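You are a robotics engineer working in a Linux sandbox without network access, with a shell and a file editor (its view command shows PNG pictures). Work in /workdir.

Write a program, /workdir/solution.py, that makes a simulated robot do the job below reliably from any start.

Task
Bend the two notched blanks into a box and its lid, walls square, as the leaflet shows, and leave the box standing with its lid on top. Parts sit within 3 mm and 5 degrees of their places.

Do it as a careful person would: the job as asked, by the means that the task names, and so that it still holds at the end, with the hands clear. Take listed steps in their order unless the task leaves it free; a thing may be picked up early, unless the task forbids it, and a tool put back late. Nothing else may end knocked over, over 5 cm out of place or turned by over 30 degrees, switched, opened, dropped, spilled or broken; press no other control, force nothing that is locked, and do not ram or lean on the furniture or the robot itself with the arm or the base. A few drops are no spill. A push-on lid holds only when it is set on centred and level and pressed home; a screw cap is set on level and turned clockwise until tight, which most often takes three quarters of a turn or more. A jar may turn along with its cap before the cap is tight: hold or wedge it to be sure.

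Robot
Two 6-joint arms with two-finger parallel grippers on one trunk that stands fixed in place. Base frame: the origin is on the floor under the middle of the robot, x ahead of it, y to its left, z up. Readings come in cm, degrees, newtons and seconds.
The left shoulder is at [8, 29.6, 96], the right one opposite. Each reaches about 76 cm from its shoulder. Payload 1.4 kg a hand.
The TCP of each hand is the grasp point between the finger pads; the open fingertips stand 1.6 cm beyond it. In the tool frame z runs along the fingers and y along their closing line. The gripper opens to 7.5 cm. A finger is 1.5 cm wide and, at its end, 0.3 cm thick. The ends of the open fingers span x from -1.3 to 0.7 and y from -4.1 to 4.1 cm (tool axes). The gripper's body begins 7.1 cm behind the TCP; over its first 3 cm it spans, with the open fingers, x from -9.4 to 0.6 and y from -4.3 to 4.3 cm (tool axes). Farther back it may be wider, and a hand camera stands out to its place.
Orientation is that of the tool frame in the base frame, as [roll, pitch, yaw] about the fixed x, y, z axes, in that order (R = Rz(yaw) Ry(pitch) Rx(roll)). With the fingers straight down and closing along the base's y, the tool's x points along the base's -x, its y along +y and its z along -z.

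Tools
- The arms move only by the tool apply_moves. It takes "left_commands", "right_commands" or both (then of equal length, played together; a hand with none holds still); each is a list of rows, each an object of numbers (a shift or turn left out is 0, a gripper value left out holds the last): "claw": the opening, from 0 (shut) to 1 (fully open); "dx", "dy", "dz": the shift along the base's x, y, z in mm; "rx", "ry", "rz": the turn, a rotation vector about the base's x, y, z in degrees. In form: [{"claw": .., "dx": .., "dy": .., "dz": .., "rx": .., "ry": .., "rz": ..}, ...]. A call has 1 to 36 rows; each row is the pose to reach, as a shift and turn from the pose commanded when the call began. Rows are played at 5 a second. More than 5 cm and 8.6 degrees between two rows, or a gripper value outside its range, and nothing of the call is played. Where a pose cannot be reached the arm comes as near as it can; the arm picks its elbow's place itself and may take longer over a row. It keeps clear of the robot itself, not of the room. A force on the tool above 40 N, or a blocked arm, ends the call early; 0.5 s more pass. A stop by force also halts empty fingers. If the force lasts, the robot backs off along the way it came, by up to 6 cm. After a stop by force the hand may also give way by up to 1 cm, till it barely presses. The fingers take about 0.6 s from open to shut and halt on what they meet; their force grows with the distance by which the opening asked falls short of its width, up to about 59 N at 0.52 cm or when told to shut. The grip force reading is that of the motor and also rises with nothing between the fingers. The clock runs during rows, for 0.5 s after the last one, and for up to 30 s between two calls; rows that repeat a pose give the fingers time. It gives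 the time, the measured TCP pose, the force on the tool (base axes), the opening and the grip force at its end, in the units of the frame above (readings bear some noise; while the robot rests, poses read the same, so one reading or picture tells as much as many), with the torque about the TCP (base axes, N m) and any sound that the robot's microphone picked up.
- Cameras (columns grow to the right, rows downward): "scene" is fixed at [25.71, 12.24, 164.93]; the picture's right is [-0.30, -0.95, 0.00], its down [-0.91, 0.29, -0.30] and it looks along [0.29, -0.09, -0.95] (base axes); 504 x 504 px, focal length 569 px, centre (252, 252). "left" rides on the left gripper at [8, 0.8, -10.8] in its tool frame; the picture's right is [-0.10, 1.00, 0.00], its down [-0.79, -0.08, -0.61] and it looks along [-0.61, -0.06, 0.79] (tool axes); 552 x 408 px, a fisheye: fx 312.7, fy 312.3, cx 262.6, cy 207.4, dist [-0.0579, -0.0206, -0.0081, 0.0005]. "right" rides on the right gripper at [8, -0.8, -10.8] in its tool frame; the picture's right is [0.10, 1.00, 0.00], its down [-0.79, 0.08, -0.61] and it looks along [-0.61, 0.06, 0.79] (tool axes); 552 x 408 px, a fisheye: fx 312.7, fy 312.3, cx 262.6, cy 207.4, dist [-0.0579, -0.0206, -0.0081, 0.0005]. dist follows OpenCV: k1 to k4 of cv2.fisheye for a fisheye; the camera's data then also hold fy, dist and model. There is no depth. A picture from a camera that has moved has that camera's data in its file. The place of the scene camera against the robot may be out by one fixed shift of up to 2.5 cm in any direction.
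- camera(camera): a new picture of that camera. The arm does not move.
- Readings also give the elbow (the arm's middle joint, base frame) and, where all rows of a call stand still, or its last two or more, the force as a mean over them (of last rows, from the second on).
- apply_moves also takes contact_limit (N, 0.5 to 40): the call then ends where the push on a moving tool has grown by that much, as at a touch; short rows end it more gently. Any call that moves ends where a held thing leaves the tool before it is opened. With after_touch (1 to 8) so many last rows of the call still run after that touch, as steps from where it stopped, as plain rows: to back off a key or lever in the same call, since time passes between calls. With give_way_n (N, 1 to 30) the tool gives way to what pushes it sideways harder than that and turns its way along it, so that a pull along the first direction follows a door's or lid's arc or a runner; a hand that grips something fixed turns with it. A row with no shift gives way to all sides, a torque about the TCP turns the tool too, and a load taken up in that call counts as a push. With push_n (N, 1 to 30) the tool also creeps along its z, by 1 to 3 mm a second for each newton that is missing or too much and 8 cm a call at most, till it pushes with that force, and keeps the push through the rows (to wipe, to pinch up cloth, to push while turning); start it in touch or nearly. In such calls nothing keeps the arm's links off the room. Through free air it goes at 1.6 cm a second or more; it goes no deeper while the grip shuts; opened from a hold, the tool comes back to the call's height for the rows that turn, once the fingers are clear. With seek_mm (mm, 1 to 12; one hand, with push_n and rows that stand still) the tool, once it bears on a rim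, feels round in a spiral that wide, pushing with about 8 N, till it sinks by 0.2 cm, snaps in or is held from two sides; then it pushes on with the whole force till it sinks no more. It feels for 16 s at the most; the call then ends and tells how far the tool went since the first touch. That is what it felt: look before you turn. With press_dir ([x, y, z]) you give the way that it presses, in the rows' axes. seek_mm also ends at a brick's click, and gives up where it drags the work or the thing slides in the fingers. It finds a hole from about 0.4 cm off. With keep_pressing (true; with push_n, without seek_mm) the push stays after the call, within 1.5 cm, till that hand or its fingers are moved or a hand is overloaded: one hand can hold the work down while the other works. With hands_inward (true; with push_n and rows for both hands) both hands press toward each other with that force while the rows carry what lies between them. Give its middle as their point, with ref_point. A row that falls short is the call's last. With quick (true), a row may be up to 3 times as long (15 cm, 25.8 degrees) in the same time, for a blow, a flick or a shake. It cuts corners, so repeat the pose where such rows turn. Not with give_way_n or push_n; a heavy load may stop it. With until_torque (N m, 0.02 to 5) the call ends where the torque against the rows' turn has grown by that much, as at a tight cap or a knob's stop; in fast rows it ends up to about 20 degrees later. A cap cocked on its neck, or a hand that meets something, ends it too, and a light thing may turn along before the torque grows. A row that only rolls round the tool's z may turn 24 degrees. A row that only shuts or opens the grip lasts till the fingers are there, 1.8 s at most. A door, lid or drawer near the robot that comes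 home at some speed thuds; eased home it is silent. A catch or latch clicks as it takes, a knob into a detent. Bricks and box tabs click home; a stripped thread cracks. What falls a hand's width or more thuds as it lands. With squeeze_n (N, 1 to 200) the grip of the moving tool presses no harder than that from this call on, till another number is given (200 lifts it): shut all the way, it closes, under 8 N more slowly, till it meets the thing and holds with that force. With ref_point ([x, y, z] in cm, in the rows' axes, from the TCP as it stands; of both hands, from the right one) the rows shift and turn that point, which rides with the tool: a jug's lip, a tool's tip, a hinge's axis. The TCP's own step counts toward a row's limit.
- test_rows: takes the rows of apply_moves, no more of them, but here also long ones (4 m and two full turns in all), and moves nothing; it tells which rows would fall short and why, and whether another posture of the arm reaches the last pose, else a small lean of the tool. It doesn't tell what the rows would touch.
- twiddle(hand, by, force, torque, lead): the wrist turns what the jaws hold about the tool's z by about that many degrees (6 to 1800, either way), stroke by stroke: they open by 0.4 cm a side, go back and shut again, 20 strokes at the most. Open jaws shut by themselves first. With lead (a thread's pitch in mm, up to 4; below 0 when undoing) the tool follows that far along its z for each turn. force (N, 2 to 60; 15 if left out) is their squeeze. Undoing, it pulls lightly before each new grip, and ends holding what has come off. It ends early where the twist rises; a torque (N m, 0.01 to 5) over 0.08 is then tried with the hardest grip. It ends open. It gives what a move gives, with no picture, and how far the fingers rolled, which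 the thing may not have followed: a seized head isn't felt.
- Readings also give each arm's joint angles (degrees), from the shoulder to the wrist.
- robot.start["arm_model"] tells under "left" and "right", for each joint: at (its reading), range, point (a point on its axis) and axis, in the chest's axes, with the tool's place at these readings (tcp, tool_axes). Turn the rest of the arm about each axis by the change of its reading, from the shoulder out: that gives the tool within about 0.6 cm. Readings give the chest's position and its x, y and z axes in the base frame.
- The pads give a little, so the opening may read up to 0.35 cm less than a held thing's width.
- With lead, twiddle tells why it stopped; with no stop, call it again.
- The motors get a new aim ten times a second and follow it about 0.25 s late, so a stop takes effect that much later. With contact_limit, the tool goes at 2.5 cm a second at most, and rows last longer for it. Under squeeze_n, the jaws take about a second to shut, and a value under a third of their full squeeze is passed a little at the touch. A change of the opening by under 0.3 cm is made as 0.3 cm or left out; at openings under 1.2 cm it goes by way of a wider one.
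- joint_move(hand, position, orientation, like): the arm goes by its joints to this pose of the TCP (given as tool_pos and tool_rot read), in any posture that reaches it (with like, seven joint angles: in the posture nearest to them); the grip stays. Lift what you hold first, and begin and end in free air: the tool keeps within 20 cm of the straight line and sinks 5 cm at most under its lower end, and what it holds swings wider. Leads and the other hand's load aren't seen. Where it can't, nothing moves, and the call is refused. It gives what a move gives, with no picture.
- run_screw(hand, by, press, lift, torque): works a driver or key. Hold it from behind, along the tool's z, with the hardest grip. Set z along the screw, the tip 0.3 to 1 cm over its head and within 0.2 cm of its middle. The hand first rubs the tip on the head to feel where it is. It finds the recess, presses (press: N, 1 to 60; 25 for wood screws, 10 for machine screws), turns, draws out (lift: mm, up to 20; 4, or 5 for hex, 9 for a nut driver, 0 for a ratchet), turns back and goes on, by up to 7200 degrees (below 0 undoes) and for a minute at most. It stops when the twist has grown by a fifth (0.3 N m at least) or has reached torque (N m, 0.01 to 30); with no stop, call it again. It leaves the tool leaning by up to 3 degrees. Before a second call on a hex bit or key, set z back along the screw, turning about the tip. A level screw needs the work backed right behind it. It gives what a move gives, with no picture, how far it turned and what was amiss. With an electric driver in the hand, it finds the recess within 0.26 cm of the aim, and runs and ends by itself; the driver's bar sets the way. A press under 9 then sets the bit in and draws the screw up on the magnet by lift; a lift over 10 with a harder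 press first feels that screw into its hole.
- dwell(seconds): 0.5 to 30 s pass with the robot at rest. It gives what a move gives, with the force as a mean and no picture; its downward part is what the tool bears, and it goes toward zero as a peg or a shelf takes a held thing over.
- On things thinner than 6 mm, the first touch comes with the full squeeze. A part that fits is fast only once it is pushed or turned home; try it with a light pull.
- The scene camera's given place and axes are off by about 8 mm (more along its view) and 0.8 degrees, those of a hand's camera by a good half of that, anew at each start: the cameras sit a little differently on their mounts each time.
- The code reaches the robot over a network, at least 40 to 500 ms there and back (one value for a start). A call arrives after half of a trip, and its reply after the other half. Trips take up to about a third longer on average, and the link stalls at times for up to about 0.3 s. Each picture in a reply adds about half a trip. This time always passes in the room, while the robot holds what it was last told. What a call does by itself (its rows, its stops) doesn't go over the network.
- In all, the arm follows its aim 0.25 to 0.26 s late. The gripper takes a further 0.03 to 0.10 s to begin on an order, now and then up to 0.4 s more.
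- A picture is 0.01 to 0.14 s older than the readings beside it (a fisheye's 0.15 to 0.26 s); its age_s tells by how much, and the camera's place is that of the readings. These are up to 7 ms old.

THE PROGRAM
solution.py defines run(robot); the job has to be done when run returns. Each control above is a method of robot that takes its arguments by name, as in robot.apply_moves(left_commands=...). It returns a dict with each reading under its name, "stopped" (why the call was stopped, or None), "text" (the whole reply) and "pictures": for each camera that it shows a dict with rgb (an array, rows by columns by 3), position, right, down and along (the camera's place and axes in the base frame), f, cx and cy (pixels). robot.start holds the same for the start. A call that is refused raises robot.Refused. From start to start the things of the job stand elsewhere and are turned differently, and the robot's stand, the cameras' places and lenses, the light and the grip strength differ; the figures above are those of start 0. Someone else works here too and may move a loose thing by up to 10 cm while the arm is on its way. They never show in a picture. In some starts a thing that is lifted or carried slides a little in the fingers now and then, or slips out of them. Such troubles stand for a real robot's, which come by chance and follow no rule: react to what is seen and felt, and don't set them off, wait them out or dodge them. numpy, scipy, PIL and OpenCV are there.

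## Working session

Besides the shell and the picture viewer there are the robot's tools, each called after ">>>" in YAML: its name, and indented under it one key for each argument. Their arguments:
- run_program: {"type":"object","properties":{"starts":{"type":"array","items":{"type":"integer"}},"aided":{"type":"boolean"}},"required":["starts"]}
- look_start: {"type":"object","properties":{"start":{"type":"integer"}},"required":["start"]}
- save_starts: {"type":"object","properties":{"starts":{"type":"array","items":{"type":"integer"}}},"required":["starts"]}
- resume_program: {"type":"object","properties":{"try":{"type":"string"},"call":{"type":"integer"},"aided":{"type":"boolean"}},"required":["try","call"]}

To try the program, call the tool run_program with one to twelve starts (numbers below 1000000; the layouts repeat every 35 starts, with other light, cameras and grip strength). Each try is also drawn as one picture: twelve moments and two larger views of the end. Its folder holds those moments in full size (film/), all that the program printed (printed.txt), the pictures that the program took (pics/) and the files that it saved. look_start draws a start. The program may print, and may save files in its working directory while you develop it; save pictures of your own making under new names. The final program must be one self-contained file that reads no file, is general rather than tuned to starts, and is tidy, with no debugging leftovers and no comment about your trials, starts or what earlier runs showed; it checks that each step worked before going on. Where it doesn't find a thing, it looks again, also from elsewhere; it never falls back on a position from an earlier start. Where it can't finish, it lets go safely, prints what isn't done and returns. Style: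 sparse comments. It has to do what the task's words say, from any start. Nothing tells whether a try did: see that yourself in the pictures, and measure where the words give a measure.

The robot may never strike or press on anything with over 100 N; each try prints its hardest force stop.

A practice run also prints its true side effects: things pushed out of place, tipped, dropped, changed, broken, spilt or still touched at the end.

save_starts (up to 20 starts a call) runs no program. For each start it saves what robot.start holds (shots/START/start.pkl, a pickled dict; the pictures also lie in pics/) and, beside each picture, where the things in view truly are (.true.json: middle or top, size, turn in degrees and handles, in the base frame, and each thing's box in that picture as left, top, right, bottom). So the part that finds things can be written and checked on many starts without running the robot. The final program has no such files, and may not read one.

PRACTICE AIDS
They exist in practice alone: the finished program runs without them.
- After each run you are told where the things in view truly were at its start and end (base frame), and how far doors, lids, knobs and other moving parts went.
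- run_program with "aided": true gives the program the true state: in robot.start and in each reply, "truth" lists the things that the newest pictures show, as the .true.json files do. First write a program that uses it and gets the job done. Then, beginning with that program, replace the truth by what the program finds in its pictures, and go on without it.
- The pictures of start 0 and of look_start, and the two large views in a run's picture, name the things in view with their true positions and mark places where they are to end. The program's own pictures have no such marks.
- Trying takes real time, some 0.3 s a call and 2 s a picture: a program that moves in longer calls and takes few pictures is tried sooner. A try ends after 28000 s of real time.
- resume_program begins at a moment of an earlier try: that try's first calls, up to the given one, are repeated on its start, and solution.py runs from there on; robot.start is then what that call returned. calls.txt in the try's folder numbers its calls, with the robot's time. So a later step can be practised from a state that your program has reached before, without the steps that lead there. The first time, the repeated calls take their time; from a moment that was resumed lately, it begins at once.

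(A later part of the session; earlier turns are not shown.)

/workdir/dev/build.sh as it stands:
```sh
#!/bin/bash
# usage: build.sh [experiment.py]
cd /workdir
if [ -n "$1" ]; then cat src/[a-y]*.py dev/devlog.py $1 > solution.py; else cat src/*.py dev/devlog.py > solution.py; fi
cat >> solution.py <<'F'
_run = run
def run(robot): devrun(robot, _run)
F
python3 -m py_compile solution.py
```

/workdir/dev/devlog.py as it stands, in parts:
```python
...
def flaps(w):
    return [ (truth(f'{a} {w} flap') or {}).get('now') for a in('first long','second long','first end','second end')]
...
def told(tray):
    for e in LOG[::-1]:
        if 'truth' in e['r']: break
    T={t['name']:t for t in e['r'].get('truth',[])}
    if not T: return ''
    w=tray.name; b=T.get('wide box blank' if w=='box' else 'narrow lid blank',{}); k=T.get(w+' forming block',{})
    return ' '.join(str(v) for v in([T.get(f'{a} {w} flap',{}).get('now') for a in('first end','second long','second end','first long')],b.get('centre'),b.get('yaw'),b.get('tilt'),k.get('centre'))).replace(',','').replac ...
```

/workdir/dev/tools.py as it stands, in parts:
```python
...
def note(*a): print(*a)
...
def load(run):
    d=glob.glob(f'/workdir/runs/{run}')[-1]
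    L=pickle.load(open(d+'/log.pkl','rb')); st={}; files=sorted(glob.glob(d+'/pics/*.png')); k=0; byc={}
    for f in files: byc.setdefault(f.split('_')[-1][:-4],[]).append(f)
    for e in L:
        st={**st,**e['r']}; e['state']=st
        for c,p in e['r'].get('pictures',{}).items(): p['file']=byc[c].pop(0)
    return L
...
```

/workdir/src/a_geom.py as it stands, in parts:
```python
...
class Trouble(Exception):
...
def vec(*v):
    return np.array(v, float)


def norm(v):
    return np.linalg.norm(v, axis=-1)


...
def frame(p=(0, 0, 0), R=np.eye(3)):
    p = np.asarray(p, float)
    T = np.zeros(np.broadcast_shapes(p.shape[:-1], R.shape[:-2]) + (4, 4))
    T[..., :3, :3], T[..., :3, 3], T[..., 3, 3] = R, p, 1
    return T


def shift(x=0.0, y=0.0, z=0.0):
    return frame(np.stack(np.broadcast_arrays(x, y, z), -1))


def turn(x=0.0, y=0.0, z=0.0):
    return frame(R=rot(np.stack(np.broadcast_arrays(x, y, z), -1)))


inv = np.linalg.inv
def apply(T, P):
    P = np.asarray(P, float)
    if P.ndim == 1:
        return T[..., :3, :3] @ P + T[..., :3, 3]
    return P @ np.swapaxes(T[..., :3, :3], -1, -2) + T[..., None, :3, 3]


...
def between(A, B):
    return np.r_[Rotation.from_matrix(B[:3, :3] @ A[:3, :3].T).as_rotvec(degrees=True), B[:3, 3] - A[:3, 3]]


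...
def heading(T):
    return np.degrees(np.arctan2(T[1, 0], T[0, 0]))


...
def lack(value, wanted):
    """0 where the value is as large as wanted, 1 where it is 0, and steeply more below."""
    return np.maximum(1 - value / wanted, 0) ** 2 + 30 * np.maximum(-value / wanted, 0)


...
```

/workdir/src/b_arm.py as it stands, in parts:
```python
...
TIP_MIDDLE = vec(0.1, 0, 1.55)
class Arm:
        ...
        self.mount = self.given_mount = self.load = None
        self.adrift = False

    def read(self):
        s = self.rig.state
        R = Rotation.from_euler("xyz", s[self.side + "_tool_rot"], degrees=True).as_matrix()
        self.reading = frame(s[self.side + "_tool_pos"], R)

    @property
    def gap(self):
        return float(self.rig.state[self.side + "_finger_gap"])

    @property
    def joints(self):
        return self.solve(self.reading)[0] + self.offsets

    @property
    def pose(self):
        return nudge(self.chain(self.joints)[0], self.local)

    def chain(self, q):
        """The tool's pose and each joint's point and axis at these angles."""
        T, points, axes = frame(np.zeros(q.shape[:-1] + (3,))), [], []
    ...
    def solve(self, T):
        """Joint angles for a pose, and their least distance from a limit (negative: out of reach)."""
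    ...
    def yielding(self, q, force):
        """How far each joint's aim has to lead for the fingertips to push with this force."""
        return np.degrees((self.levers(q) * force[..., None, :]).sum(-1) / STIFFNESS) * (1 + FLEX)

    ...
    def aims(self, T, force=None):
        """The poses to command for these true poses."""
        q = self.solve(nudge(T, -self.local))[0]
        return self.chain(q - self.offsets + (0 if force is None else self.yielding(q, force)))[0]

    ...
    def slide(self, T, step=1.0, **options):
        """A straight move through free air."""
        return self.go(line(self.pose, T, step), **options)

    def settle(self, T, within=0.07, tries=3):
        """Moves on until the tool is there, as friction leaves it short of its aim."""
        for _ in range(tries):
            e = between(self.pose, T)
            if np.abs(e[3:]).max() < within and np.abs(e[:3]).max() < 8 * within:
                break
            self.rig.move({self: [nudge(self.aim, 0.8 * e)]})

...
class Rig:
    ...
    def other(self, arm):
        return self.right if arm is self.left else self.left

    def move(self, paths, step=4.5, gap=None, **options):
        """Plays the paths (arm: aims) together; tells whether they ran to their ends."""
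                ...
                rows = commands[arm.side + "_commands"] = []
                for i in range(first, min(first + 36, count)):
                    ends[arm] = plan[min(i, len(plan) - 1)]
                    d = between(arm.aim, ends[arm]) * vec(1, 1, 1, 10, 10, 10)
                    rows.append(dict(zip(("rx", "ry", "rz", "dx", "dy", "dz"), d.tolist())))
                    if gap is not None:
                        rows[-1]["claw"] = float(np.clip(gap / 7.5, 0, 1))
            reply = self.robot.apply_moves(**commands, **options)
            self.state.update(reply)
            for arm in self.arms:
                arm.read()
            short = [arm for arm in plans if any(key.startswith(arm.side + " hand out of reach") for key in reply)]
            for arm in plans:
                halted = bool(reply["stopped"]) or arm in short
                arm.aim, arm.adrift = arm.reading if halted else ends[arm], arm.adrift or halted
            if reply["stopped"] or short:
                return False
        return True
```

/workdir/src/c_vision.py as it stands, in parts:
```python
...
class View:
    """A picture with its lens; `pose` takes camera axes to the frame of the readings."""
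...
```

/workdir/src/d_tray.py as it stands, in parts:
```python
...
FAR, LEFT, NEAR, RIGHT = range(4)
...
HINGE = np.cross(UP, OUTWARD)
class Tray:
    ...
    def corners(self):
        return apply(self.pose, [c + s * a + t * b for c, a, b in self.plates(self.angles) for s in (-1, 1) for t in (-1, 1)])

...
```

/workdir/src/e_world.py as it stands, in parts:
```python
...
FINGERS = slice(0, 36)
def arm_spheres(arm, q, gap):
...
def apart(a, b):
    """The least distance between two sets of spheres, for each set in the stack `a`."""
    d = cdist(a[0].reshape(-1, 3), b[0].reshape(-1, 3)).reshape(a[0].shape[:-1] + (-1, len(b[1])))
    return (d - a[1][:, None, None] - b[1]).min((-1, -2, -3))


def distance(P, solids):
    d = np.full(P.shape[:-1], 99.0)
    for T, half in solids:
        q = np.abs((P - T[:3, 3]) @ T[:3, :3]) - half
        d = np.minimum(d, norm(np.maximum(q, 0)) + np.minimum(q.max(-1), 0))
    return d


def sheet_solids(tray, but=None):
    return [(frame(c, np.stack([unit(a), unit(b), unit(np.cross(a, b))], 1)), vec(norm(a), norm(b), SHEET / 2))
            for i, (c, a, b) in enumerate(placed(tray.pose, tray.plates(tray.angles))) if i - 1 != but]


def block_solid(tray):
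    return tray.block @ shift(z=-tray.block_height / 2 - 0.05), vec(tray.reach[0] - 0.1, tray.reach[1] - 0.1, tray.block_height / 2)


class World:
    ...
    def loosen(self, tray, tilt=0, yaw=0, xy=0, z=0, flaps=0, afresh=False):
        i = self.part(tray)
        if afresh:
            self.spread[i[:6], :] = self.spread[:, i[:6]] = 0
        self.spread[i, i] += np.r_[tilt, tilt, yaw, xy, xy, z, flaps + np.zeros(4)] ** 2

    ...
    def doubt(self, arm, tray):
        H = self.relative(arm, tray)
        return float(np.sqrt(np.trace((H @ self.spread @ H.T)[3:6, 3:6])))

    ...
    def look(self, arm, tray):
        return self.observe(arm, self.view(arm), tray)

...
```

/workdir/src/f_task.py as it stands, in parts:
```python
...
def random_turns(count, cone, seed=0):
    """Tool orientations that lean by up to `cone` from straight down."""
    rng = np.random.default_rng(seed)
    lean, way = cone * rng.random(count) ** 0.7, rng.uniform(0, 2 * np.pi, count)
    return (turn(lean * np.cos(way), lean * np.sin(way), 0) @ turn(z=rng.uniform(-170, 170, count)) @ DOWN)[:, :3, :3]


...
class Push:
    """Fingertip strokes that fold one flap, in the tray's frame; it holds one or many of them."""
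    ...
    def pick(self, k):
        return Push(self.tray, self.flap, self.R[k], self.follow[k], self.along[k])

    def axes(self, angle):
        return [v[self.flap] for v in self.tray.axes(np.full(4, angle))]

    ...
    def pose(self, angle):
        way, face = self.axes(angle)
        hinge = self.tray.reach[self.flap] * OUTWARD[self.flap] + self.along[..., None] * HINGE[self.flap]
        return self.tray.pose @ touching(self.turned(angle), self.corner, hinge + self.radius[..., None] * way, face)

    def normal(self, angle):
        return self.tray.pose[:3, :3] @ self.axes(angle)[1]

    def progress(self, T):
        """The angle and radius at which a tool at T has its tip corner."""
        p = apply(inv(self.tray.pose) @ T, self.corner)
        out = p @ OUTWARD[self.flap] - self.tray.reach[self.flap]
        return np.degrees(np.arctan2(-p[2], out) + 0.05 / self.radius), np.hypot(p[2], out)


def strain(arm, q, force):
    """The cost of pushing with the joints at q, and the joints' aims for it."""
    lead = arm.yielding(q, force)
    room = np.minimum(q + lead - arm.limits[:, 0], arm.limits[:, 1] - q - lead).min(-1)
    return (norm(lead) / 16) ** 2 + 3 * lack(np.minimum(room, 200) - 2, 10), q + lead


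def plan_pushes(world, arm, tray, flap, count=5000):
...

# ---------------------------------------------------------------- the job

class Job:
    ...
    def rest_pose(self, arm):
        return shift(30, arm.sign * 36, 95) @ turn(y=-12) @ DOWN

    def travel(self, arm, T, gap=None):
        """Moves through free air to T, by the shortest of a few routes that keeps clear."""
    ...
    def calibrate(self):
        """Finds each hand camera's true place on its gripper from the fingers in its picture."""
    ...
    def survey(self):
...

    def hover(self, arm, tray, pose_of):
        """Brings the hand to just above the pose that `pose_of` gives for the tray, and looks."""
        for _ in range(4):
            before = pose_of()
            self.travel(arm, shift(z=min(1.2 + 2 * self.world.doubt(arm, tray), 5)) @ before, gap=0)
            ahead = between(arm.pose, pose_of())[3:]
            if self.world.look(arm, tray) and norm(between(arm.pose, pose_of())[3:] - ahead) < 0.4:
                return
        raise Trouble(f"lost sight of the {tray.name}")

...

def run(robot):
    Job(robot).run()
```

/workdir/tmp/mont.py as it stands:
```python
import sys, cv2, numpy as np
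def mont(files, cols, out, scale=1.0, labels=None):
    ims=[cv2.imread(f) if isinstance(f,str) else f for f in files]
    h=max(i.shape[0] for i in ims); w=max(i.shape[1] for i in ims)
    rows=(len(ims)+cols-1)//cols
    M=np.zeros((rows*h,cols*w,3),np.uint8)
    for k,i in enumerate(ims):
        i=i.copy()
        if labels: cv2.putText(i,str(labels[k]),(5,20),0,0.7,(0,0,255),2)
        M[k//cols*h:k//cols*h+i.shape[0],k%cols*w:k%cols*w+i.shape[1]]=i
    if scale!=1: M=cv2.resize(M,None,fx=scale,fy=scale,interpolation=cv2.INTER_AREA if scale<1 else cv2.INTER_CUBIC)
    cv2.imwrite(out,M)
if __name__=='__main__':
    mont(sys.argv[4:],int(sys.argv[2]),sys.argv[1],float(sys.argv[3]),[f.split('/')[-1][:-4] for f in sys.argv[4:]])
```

```bash
cd /workdir; cp src/f_task.py tmp/f_task_hold.py; python3 - <<'F'
import re
s=open('src/f_task.py').read()
a=s.index('def strain(arm'); b=s.index('# ---------------------------------------------------------------- the job')
s=s[:a]+'''def plan_pushes(world, arm, tray, flap, count=6000):
    """Cost, stroke and the arm's spheres along it, for the better ways to fold this flap."""
    rng = np.random.default_rng(1)
    push = Push(tray, flap, random_turns(count, 65), rng.choice([0, 0.2, 0.4, 0.6], count),
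                rng.integers(-2, 3, count) * 0.33 * (tray.span[flap] - 0.8))
    angles = (0, 45, 88)
    push = push.pick(np.min([arm.solve(push.pose(a))[1] for a in angles], 0) > 4)
    force, costs, bodies = tray.torque[flap] / push.lever * 100, [], []
    others = sheet_solids(tray, flap) + [block_solid(tray)]
    for a in angles:
        T = push.pose(a)
        q, room = arm.solve(T)
        lead = arm.yielding(q, -force[:, None] * push.normal(a))
        aim = arm.chain(q + lead)[0]
        creep = (apply(aim, TIP_MIDDLE) - apply(T, TIP_MIDDLE)) @ tray.pose[:3, :3] @ push.axes(a)[0]
        spheres = P, radii = arm_spheres(arm, q, 0)
        fingers = P[:, 6:FINGERS.stop]
        height = (fingers - apply(T, TIP_MIDDLE)[:, None]) @ push.normal(a)
        cost = (norm(lead) / 18) ** 2 + (creep / 3) ** 2 + 4 * lack(np.minimum(room, arm.solve(aim)[1]) - 1, 12)
        cost += 6 * lack(world.room(spheres, tray) - 0.3, 1.8)
        cost += 2 * lack(height.min(1) + 0.45, 0.3) + 2 * lack(distance(fingers, others).min(1), 0.4)
        costs.append(cost)
        bodies.append(P)
    cost = np.max(costs, 0) + 3 * (tray.wall / push.lever - 1) ** 2 + 0.3 * (push.along / tray.span[flap]) ** 2
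    return [(cost[k], push.pick(k), np.stack([P[k] for P in bodies])) for k in np.argsort(cost)[:400]], radii


def plan_fold(world, tray, flaps):
    """A stroke for each hand, on opposite flaps and in line, so that the two hold the blank for each other."""
    best, (left, right) = (40,), world.rig.arms
    for a, b in (flaps, flaps[::-1]):
        (ours, radii), (theirs, _) = plan_pushes(world, left, tray, a), plan_pushes(world, right, tray, b)
        for cost, push, body in ours:
            some = [t for t in theirs if t[1].along == push.along and cost + t[0] < best[0]][:60]
            if some:
                bodies = np.stack([t[2] for t in some])
                free = np.min([apart((bodies[:, k], radii), (body[k], radii)) for k in range(3)], 0)
                total = cost + np.array([t[0] for t in some]) + 5 * lack(free - 0.6, 2.5)
                if total.min() < best[0]:
                    best = (total.min(), {left: push, right: some[total.argmin()][1]})
                    why = (float(cost), float(some[total.argmin()][0]), float(free[total.argmin()]))  # dev
    if len(best) == 1:
        raise Trouble(f"no clear way to bend the walls of the {tray.name}")
    note('plan', tray.name, float(best[0]), np.array(why), 'u', float(push.along), *[f"{p.flap} z{p.R[:, 2]} x{p.R[:, 0]} f{p.follow} r{p.radius:.1f}/{p.lever:.1f}" for p in best[1].values()])  # dev
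    return best[1]


'''+s[b:]
s=s.replace("self.along[..., None] * HINGE[self.flap]","self.along[..., None] * HINGE[self.flap % 2]")
open('src/f_task.py','w').write(s)
s=open('src/e_world.py').read()
s=s.replace('''    d = cdist(a[0].reshape(-1, 3), b[0].reshape(-1, 3)).reshape(a[0].shape[:-1] + (-1, len(b[1])))
    return (d - a[1][:, None, None] - b[1]).min((-1, -2, -3))''','''    d = cdist(a[0].reshape(-1, 3), b[0]).reshape(a[0].shape[:-1] + (-1,))
    return (d - a[1][:, None] - b[1]).min((-1, -2))''')
open('src/e_world.py','w').write(s)
F
cat >> dev/tools.py <<'F'
LAY=[((47.7,13.7,18),(46.8,-4.9,2)),((45.3,11.1,1),(51.1,-10,30)),((36.3,7.1,14),(37.3,-13,-11)),((44.8,20.7,-18),(45.1,-.2,-38)),((49.8,15.5,7),(48.3,2.9,2)),((48,10.5,-5),(52.3,-5.2,10)),((41.8,8,-15),(47.5,-4.6,-12)),((51.9,5.7,-17),(47.5,-13.7,2)),((47.1,12,-14),(47.8,-7.7,-14)),((48,22,26),(51.9,-1.2,12)),((53.5,1.7,23),(45.7,-14.2,0)),((41.5,-.4,-16),(42.9,-14.8,26)),((43.8,10.4,11),(45,-3,-10)),((43.6,16.8,3),(44.7,3.5,-37)),((47.8,14.6,-32),(45.9,-8.8,33)),((41.4,18.3,-36),(40.8,2.2,-3)),((44.5,.6,18),(44.5,-16,24)),((36.4,9.2,-21),(32.1,-11.8,-38)),((41.4,14.6,-21),(47.5,-.8,-19)),((43.5,17,-20),(42.6,-4.5,26)),
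 ((51,24,-35),(53,0,30)),((52,23,35),(52,-17,35))]
def fake(lay,gap=2.5):
    class R: start=pickle.load(open('/workdir/shots/14/start.pkl','rb'))
    job=Job(R); w=job.world
    for t,p in zip(w.trays,lay): t.pose=shift(p[0],p[1],76+t.block_height)@turn(z=p[2]); t.block=t.pose.copy()
    w.baulk=shift(max(t.corners()[:,0].max() for t in w.trays)+gap,0,76)
    for a in job.rig.arms: a.mount=a.given_mount=inv(a.reading)@View(R.start['pictures'][a.side]).pose
    return job
F
cat > tmp/t3.py <<'F'
exec(open('dev/tools.py').read())
import time
from multiprocessing import Pool
def one(k):
    out=[]
    globals()['note']=lambda *a: out.append(' '.join(f'{x:.1f}' if isinstance(x,float) else str(x) for x in a))
    job=fake(LAY[k]); w=job.world; t0=time.time()
    for t in w.trays:
        for fl in ((LEFT,RIGHT),(NEAR,FAR)):
            try: plan_fold(w,t,fl)
            except Trouble as e: out.append('FAIL '+str(e))
            t.angles[list(fl)]=90
    return f'{k} {LAY[k]} {time.time()-t0:.0f}s\n'+'\n'.join(out)
with Pool(4) as p:
    for r in p.map(one,range(len(LAY))): print(r)
F
nproc; OMP_NUM_THREADS=1 OPENBLAS_NUM_THREADS=1 python3 tmp/t3.py > tmp/t3.txt; cut -c1-44 tmp/t3.txt | paste - - - - - | sed 's/plan //g; s/ u [-0-9. ]*z*\[*[-0-9. ]*//g' | cut -c1-220; sed -n 1,15p tmp/t3.txt
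```

```text
2
0 ((47.7, 13.7, 18), (46.8, -4.9, 2)) 16s	box 2.5 [0.87 1.65 5.83]	box 19.9 [19.31  0.61  6.87]	lid 9.4 [6.89 2.48 2.97]	FAIL no clear way to bend the walls of the l
1 ((45.3, 11.1, 1), (51.1, -10, 30)) 14s	box 2.4 [1.12 1.27 5.76]	box 3.3 [2.87 0.38 3.72]	lid 11.3 [8.14 3.16 3.96]	FAIL no clear way to bend the walls of the l
2 ((36.3, 7.1, 14), (37.3, -13, -11)) 20s	box 2.3 [1.28 1.05 3.9 ]	box 37.8 [37.27  0.58  7.15]	lid 7.8 [2.98 4.79 6.09]	FAIL no clear way to bend the walls of the l
3 ((44.8, 20.7, -18), (45.1, -0.2, -38)) 16s	box 4.3 [1.31 2.97 4.24]	FAIL no clear way to bend the walls of the b	lid 7.9 [2.4  5.55 5.48]	lid 1.8 [1.03 0.78 7.82]
4 ((49.8, 15.5, 7), (48.3, 2.9, 2)) 15s	box 3.6 [0.87 2.77 3.05]	FAIL no clear way to bend the walls of the b	lid 8.8 [3.85 4.98 5.49]	FAIL no clear way to bend the walls of the l
5 ((48, 10.5, -5), (52.3, -5.2, 10)) 14s	box 2.6 [0.72 1.92 5.81]	FAIL no clear way to bend the walls of the b	lid 11.3 [9.34 1.99 4.83]	FAIL no clear way to bend the walls of the l
6 ((41.8, 8, -15), (47.5, -4.6, -12)) 17s	box 3.1 [0.98 2.15 5.82]	box 3.9 [0.51 3.43 3.  ]	lid 9.5 [6.18 3.35 3.57]	FAIL no clear way to bend the walls of the l
7 ((51.9, 5.7, -17), (47.5, -13.7, 2)) 14s	box 2.8 [0.76 2.04 3.98]	FAIL no clear way to bend the walls of the b	lid 10.3 [7.37 2.74 2.6 ]	FAIL no clear way to bend the walls of the l
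8 ((47.1, 12, -14), (47.8, -7.7, -14)) 15s	box 2.6 [0.78 1.84 3.98]	FAIL no clear way to bend the walls of the b	lid 8.0 [3.1  4.88 4.09]	FAIL no clear way to bend the walls of the l
9 ((48, 22, 26), (51.9, -1.2, 12)) 16s	box 2.4 [0.86 1.5  5.76]	box 1.2 [0.65 0.59 6.86]	lid 9.0 [5.06 3.72 2.53]	FAIL no clear way to bend the walls of the l
10 ((53.5, 1.7, 23), (45.7, -14.2, 0)) 14s	box 2.3 [1.47 0.87 3.04]	FAIL no clear way to bend the walls of the b	lid 11.7 [9.66 2.01 4.83]	lid 6.1 [1.66 4.41 6.84]
11 ((41.5, -0.4, -16), (42.9, -14.8, 26)) 22	box 2.6 [1.1  1.48 5.82]	box 22.2 [ 0.79 21.45  4.55]	lid 16.3 [13.21  3.05  5.99]	lid 19.0 [18.15  0.85  7.68]
12 ((43.8, 10.4, 11), (45, -3, -10)) 17s	box 2.8 [0.91 1.86 3.19]	FAIL no clear way to bend the walls of the b	lid 8.4 [6.03 2.39 2.97]	FAIL no clear way to bend the walls of the l
13 ((43.6, 16.8, 3), (44.7, 3.5, -37)) 20s	box 4.3 [1.01 3.26 4.77]	FAIL no clear way to bend the walls of the b	lid 10.5 [4.04 6.33 2.71]	lid 2.3 [1.55 0.77 5.06]
14 ((47.8, 14.6, -32), (45.9, -8.8, 33)) 16s	box 3.2 [0.93 2.29 5.04]	box 6.1 [ 0.45  5.65 10.01]	lid 10.8 [8.05 2.71 3.69]	lid 4.4 [3.64 0.76 9.72]
15 ((41.4, 18.3, -36), (40.8, 2.2, -3)) 21s	box 4.2 [1.13 3.03 3.83]	box 5.2 [2.31 0.58 1.4 ]	lid 8.8 [3.85 4.91 2.97]	FAIL no clear way to bend the walls of the l
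16 ((44.5, 0.6, 18), (44.5, -16, 24)) 17s	box 2.3 [1.32 0.94 3.07]	box 14.4 [14.16  0.22  4.45]	lid 14.9 [12.06  2.84  3.11]	FAIL no clear way to bend the walls of the l
17 ((36.4, 9.2, -21), (32.1, -11.8, -38)) 13	box 2.4 [0.73 1.69 5.5 ]	box 2.1 [0.33 1.78 4.35]	lid 6.2 [2.21 3.98 3.62]	lid 1.6 [0.78 0.85 3.97]
18 ((41.4, 14.6, -21), (47.5, -0.8, -19)) 16	box 3.3 [0.83 2.44 5.76]	box 1.9 [0.52 1.38 7.09]	lid 8.4 [2.95 4.42 1.96]	FAIL no clear way to bend the walls of the l
19 ((43.5, 17, -20), (42.6, -4.5, 26)) 10s	box 3.7 [0.84 2.83 3.8 ]	FAIL no clear way to bend the walls of the b	lid 8.9 [5.89 3.03 2.97]	lid 3.1 [1.17 1.45 2.36]
20 ((51, 24, -35), (53, 0, 30)) 11s	box 5.8 [1.13 4.65 5.12]	FAIL no clear way to bend the walls of the b	lid 8.9 [5.95 2.99 3.96]	FAIL no clear way to bend the walls of the l
21 ((52, 23, 35), (52, -17, 35)) 9s	box 2.2 [0.9  1.29 5.81]	box 2.0 [1.28 0.72 7.36]	lid 15.3 [11.52  3.74  3.96]	lid 6.9 [6.04 0.89 8.11]
0 ((47.7, 13.7, 18), (46.8, -4.9, 2)) 16s
plan box 2.5 [0.87 1.65 5.83] u 4.1 1 z[-0.13  0.14 -0.98] x[-0.98  0.13  0.15] f0.6 r3.1/3.1 3 z[ 0.4   0.51 -0.76] x[-0.86  0.49 -0.13] f0.0 r2.7/2.7
plan box 19.9 [19.31  0.61  6.87] u 0.6 0 z[ 0.59 -0.43 -0.68] x[-0.31 -0.9   0.3 ] f0.6 r3.1/3.1 2 z[ 0.71 -0.08 -0.7 ] x[-0.06 -1.    0.05] f0.0 r3.1/2.7
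plan lid 9.4 [6.89 2.48 2.97] u 2.1 1 z[-0.16 -0.48 -0.86] x[-0.99  0.04  0.17] f0.0 r1.4/1.4 3 z[-0.17 -0.08 -0.98] x[-0.98 -0.06  0.18] f0.6 r1.8/1.8
FAIL no clear way to bend the walls of the lid
1 ((45.3, 11.1, 1), (51.1, -10, 30)) 14s
plan box 2.4 [1.12 1.27 5.76] u 4.1 1 z[ 0.38 -0.42 -0.82] x[-0.88 -0.43 -0.19] f0.2 r2.7/2.7 3 z[ 0.35 -0.01 -0.94] x[-0.93 -0.07 -0.35] f0.6 r3.1/3.1
plan box 3.3 [2.87 0.38 3.72] u -1.3 0 z[ 0.32 -0.5  -0.8 ] x[-0.08 -0.86  0.5 ] f0.4 r3.1/3.1 2 z[-0.12  0.33 -0.94] x[ 0.08 -0.94 -0.34] f0.6 r3.1/3.1
plan lid 11.3 [8.14 3.16 3.96] u -2.1 1 z[-0.33 -0.64 -0.69] x[-0.9   0.43  0.04] f0.0 r1.8/1.4 3 z[ 0.33 -0.57 -0.75] x[-0.43  0.62 -0.66] f0.6 r1.8/1.8
FAIL no clear way to bend the walls of the lid
2 ((36.3, 7.1, 14), (37.3, -13, -11)) 20s
plan box 2.3 [1.28 1.05 3.9 ] u 0.0 1 z[ 0.15 -0.36 -0.92] x[-0.99  0.01 -0.17] f0.4 r2.7/2.7 3 z[-0.07 -0.03 -1.  ] x[-0.98 -0.17  0.07] f0.4 r3.1/3.1
plan box 37.8 [37.27  0.58  7.15] u 1.3 0 z[ 0.38 -0.34 -0.86] x[ 0.38  0.91 -0.19] f0.4 r2.7/2.7 2 z[ 0.47 -0.02 -0.88] x[ 0.   -1.    0.03] f0.0 r2.7/2.7
plan lid 7.8 [2.98 4.79 6.09] u -2.1 1 z[ 0.1   0.08 -0.99] x[-0.99 -0.08 -0.11] f0.6 r1.8/1.8 3 z[ 0.19  0.8  -0.57] x[-0.96  0.03 -0.28] f0.0 r1.8/1.5
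FAIL no clear way to bend the walls of the lid
```

```bash
cd /workdir; python3 - <<'F'
s=open('src/f_task.py').read()
a=s.index('    def hover(self'); b=s.index('def run(robot)')
s=s[:a]+'''    def hover(self, tray, poses_of):
        """Brings the hands to just above the poses that `poses_of` gives for the tray, and looks."""
        world = self.world
        for _ in range(4):
            goals = {arm: shift(z=min(1.2 + 2 * world.doubt(arm, tray), 5)) @ T for arm, T in poses_of().items()}
            for arm, T in goals.items():
                self.travel(arm, T, gap=0)
            ahead = {arm: between(arm.pose, T)[3:] for arm, T in poses_of().items()}
            seen = [world.look(arm, tray) for arm in goals]
            if any(seen) and all(norm(between(arm.pose, T)[3:] - ahead[arm]) < 0.4 for arm, T in poses_of().items()):
                return
        raise Trouble(f"lost sight of the {tray.name}")

    def stroke(self, tray, pushes):
        """Folds two flaps in steps, each with the force that the last one ended with."""
        rig, arms = self.rig, list(pushes)
        angle = {arm: tray.angles[pushes[arm].flap] for arm in arms}
        force = {arm: 70 * tray.torque[pushes[arm].flap] / pushes[arm].lever for arm in arms}

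        def press(angles, shares, away=0.0):
            paths = {}
            for arm, push in pushes.items():
                normals = np.stack([push.normal(min(a, 90)) for a in angles[arm]])
                poses = frame(np.reshape(away, (-1, 1)) * normals) @ np.stack([push.pose(a) for a in angles[arm]])
                paths[arm] = arm.aims(poses, -force[arm] * np.reshape(shares, (-1, 1)) * normals)
            return rig.move(paths)

        for arm, push in pushes.items():
            start = shift(*(0.4 * push.normal(angle[arm]))) @ push.pose(angle[arm])
            arm.slide(start)
            arm.settle(start)
        press({arm: [angle[arm]] * 6 for arm in arms}, np.linspace(0, 1, 6))
        goal, needed, stalls = dict(angle), [], 0
        for _ in range(18):
            last = dict(angle)
            stops = {arm: np.linspace(goal[arm], min(max(min(angle.values()) + 12, angle[arm] + 2), 98), 4)[1:] for arm in arms}
            goal, ok, felt = {arm: stops[arm][-1] for arm in arms}, press(stops, 1), []
            for arm, push in pushes.items():
                T, pressing = arm.pressing()
                angle[arm], radius = push.progress(T)
                normal = push.normal(min(angle[arm], 90))
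                force[arm] = -pressing @ normal
                felt.append(arm.force @ normal * push.lever / 100)
                ok = ok and radius < tray.wall + 0.6 and force[arm] < 36
                note('   ', arm.side[0], 'goal', float(goal[arm]), 'at', float(angle[arm]), 'r', float(radius), 'N', float(force[arm]), float(arm.force @ normal), 'T', float(-arm.force @ tray.pose[:3, :3] @ push.axes(angle[arm])[0]), '|', told(tray) if arm is self.right else '')  # dev
            now, gain = np.mean(list(angle.values())), np.mean([angle[arm] - last[arm] for arm in arms])
            if 15 < now < 70 and gain > 4:
                needed.append(np.mean(felt))
            stalls = stalls + 1 if now > 75 and gain < 1.5 else 0
            if not ok or stalls >= 2:
                break
        for arm, push in pushes.items():
            tray.angles[push.flap] = angle[arm] = float(np.clip(angle[arm], 0, 90))
            if needed:
                tray.torque[push.flap] = np.median(needed)
        press({arm: [angle[arm]] * 6 for arm in arms}, vec(0.75, 0.5, 0.25, 0, 0, 0), vec(0, 0, 0, 0, 0.4, 0.7))
        rig.move({arm: [shift(z=tray.wall * 0.7) @ arm.aim] for arm in arms})

    def fold(self, tray, flaps):
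        world = self.world
        pushes = plan_fold(world, tray, flaps)
        for arm in pushes:
            self.travel(arm, self.rest_pose(arm))
        self.hover(tray, lambda: {arm: push.pose(tray.angles[push.flap]) for arm, push in pushes.items()})
        note('  ready', told(tray), between(tray.block, tray.pose))  # dev
        self.stroke(tray, pushes)
        world.loosen(tray, yaw=1.5, xy=0.25, flaps=0.3 + 8 * np.isin(range(4), flaps))
        for arm in pushes:
            world.look(arm, tray)
        note('  bent', told(tray), between(tray.block, tray.pose), tray.torque)  # dev

    def run(self):
        self.calibrate()
        self.survey()
        for tray in (self.box, self.lid):
            note(tray.name, tray.pose[:3, 3], heading(tray.pose))  # dev
            for flaps in ((LEFT, RIGHT), (NEAR, FAR)):
                self.fold(tray, flaps)


'''+s[b:]
open('src/f_task.py','w').write(s)
s=open('src/b_arm.py').read()
s=s.replace('''    @property
    def joints(self):''','''    @property
    def force(self):
        s = self.rig.state
        return np.array(s.get(self.side + "_mean force", s[self.side + "_force"]), float)

    @property
    def joints(self):''')
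s=s.replace('''            self.state.update(reply)
''','''            self.state = {**{key: value for key, value in self.state.items() if "mean" not in key}, **reply}
''')
open('src/b_arm.py','w').write(s)
F
dev/build.sh
```

```text
(no output)
```

>>> run_program:
  starts: [14]
  aided: true

```text
start 14: the program ran to its end; ended at 284 s after 153 calls; force stops 0; side effects: none; picture: runs/015_start14/film.png
truly, at the start (base frame, cm): wide box blank middle [47.8, 14.6, 80.4], turned -32.0 degrees; narrow lid blank middle [45.9, -8.8, 79.0], turned 33.0 degrees; second end box flap middle [40.4, 19.3, 80.4], turned to 0.0 degrees (shut 0.0, open 90.0); first long box flap middle [45.5, 10.8, 80.4], turned to 0.0 degrees (shut 0.0, open 90.0); square steel offcut middle [41.6, -49.7, 76.2], turned 174.0 degrees; square steel offcut middle [41.3, -52.2, 76.1], turned 104.0 degrees; box forming block middle [47.8, 14.6, 78.2], turned -32.0 degrees; second long box flap middle [50.2, 18.4, 80.4], turned to 0.0 degrees (shut 0.0, open 90.0); square steel offcut middle [41.5, -55.4, 76.3], turned 118.0 degrees; square steel offcut middle [44.7, -51.1, 76.2], turned 148.0 degrees; square steel offcut middle [47.9, -49.0, 76.3], turned 160.0 degrees; square steel offcut middle [40.5, -59.7, 76.1], turned 143.0 degrees; square steel offcut middle [46.5, -53.5, 76.0], turned 111.0 degrees; square steel offcut middle [44.8, -59.1, 76.3], turned 154.0 degrees; square steel offcut middle [49.7, -50.8, 76.2], turned 137.0 degrees; first end box flap middle [55.3, 9.9, 80.4], turned to 0.0 degrees (shut 0.0, open 90.0)
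truly, at the end (base frame, cm): wide box blank middle [50.1, 14.4, 80.5], turned -30.0 degrees; narrow lid blank middle [47.2, -10.3, 79.0], turned 20.0 degrees; second end lid flap middle [39.8, -13.0, 78.2], turned to 54.7 degrees (shut 0.0, open 90.0); first end lid flap middle [55.0, -7.5, 78.8], turned to 14.7 degrees (shut 0.0, open 90.0); second long lid flap middle [46.0, -6.9, 78.2], turned to 51.0 degrees (shut 0.0, open 90.0); lid forming block middle [47.2, -10.2, 77.5], turned 20.0 degrees; first long lid flap middle [48.5, -14.1, 78.8], turned to 12.8 degrees (shut 0.0, open 90.0); first end box flap middle [56.1, 10.9, 78.7], turned to 90.8 degrees (shut 0.0, open 90.0); small tapping hammer middle [48.6, -22.7, 76.9], turned -170.0 degrees; first long box flap middle [48.7, 12.1, 78.7], turned to 91.1 degrees (shut 0.0, open 90.0); timber baulk middle [73.4, -2.8, 80.5], turned 92.0 degrees; box forming block middle [50.1, 14.4, 78.2], turned -30.0 degrees; second long box flap middle [51.5, 16.7, 78.7], turned to 90.2 degrees (shut 0.0, open 90.0); tin box leaflet middle [73.8, 5.2, 99.0], turned -88.0 degrees; second end box flap middle [44.1, 17.9, 78.7], turned to 90.7 degrees (shut 0.0, open 90.0); square steel offcut middle [41.6, -49.7, 76.2], turned 174.0 degrees
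truly, parts that move: second end box flap turns from 0 (shut) to 90 (open) degrees: 0 at the start, 0 to 90.7 on the way, 90.7 at the end; first long box flap turns from 0 (shut) to 90 (open) degrees: 0 at the start, 0 to 91.4 on the way, 91.1 at the end; second long box flap turns from 0 (shut) to 90 (open) degrees: 0 at the start, 0 to 90.4 on the way, 90.2 at the end; first end box flap turns from 0 (shut) to 90 (open) degrees: 0 at the start, 0 to 91.1 on the way, 90.8 at the end; second end lid flap turns from 0 (shut) to 90 (open) degrees: 0 at the start, 0 to 54.7 on the way, 54.7 at the end; first long lid flap turns from 0 (shut) to 90 (open) degrees: 0 at the start, 0 to 12.8 on the way, 12.8 at the end; second long lid flap turns from 0 (shut) to 90 (open) degrees: 0 at the start, 0 to 51 on the way, 51 at the end; first end lid flap turns from 0 (shut) to 90 (open) degrees: 0 at the start, 0 to 14.7 on the way, 14.7 at the end
```

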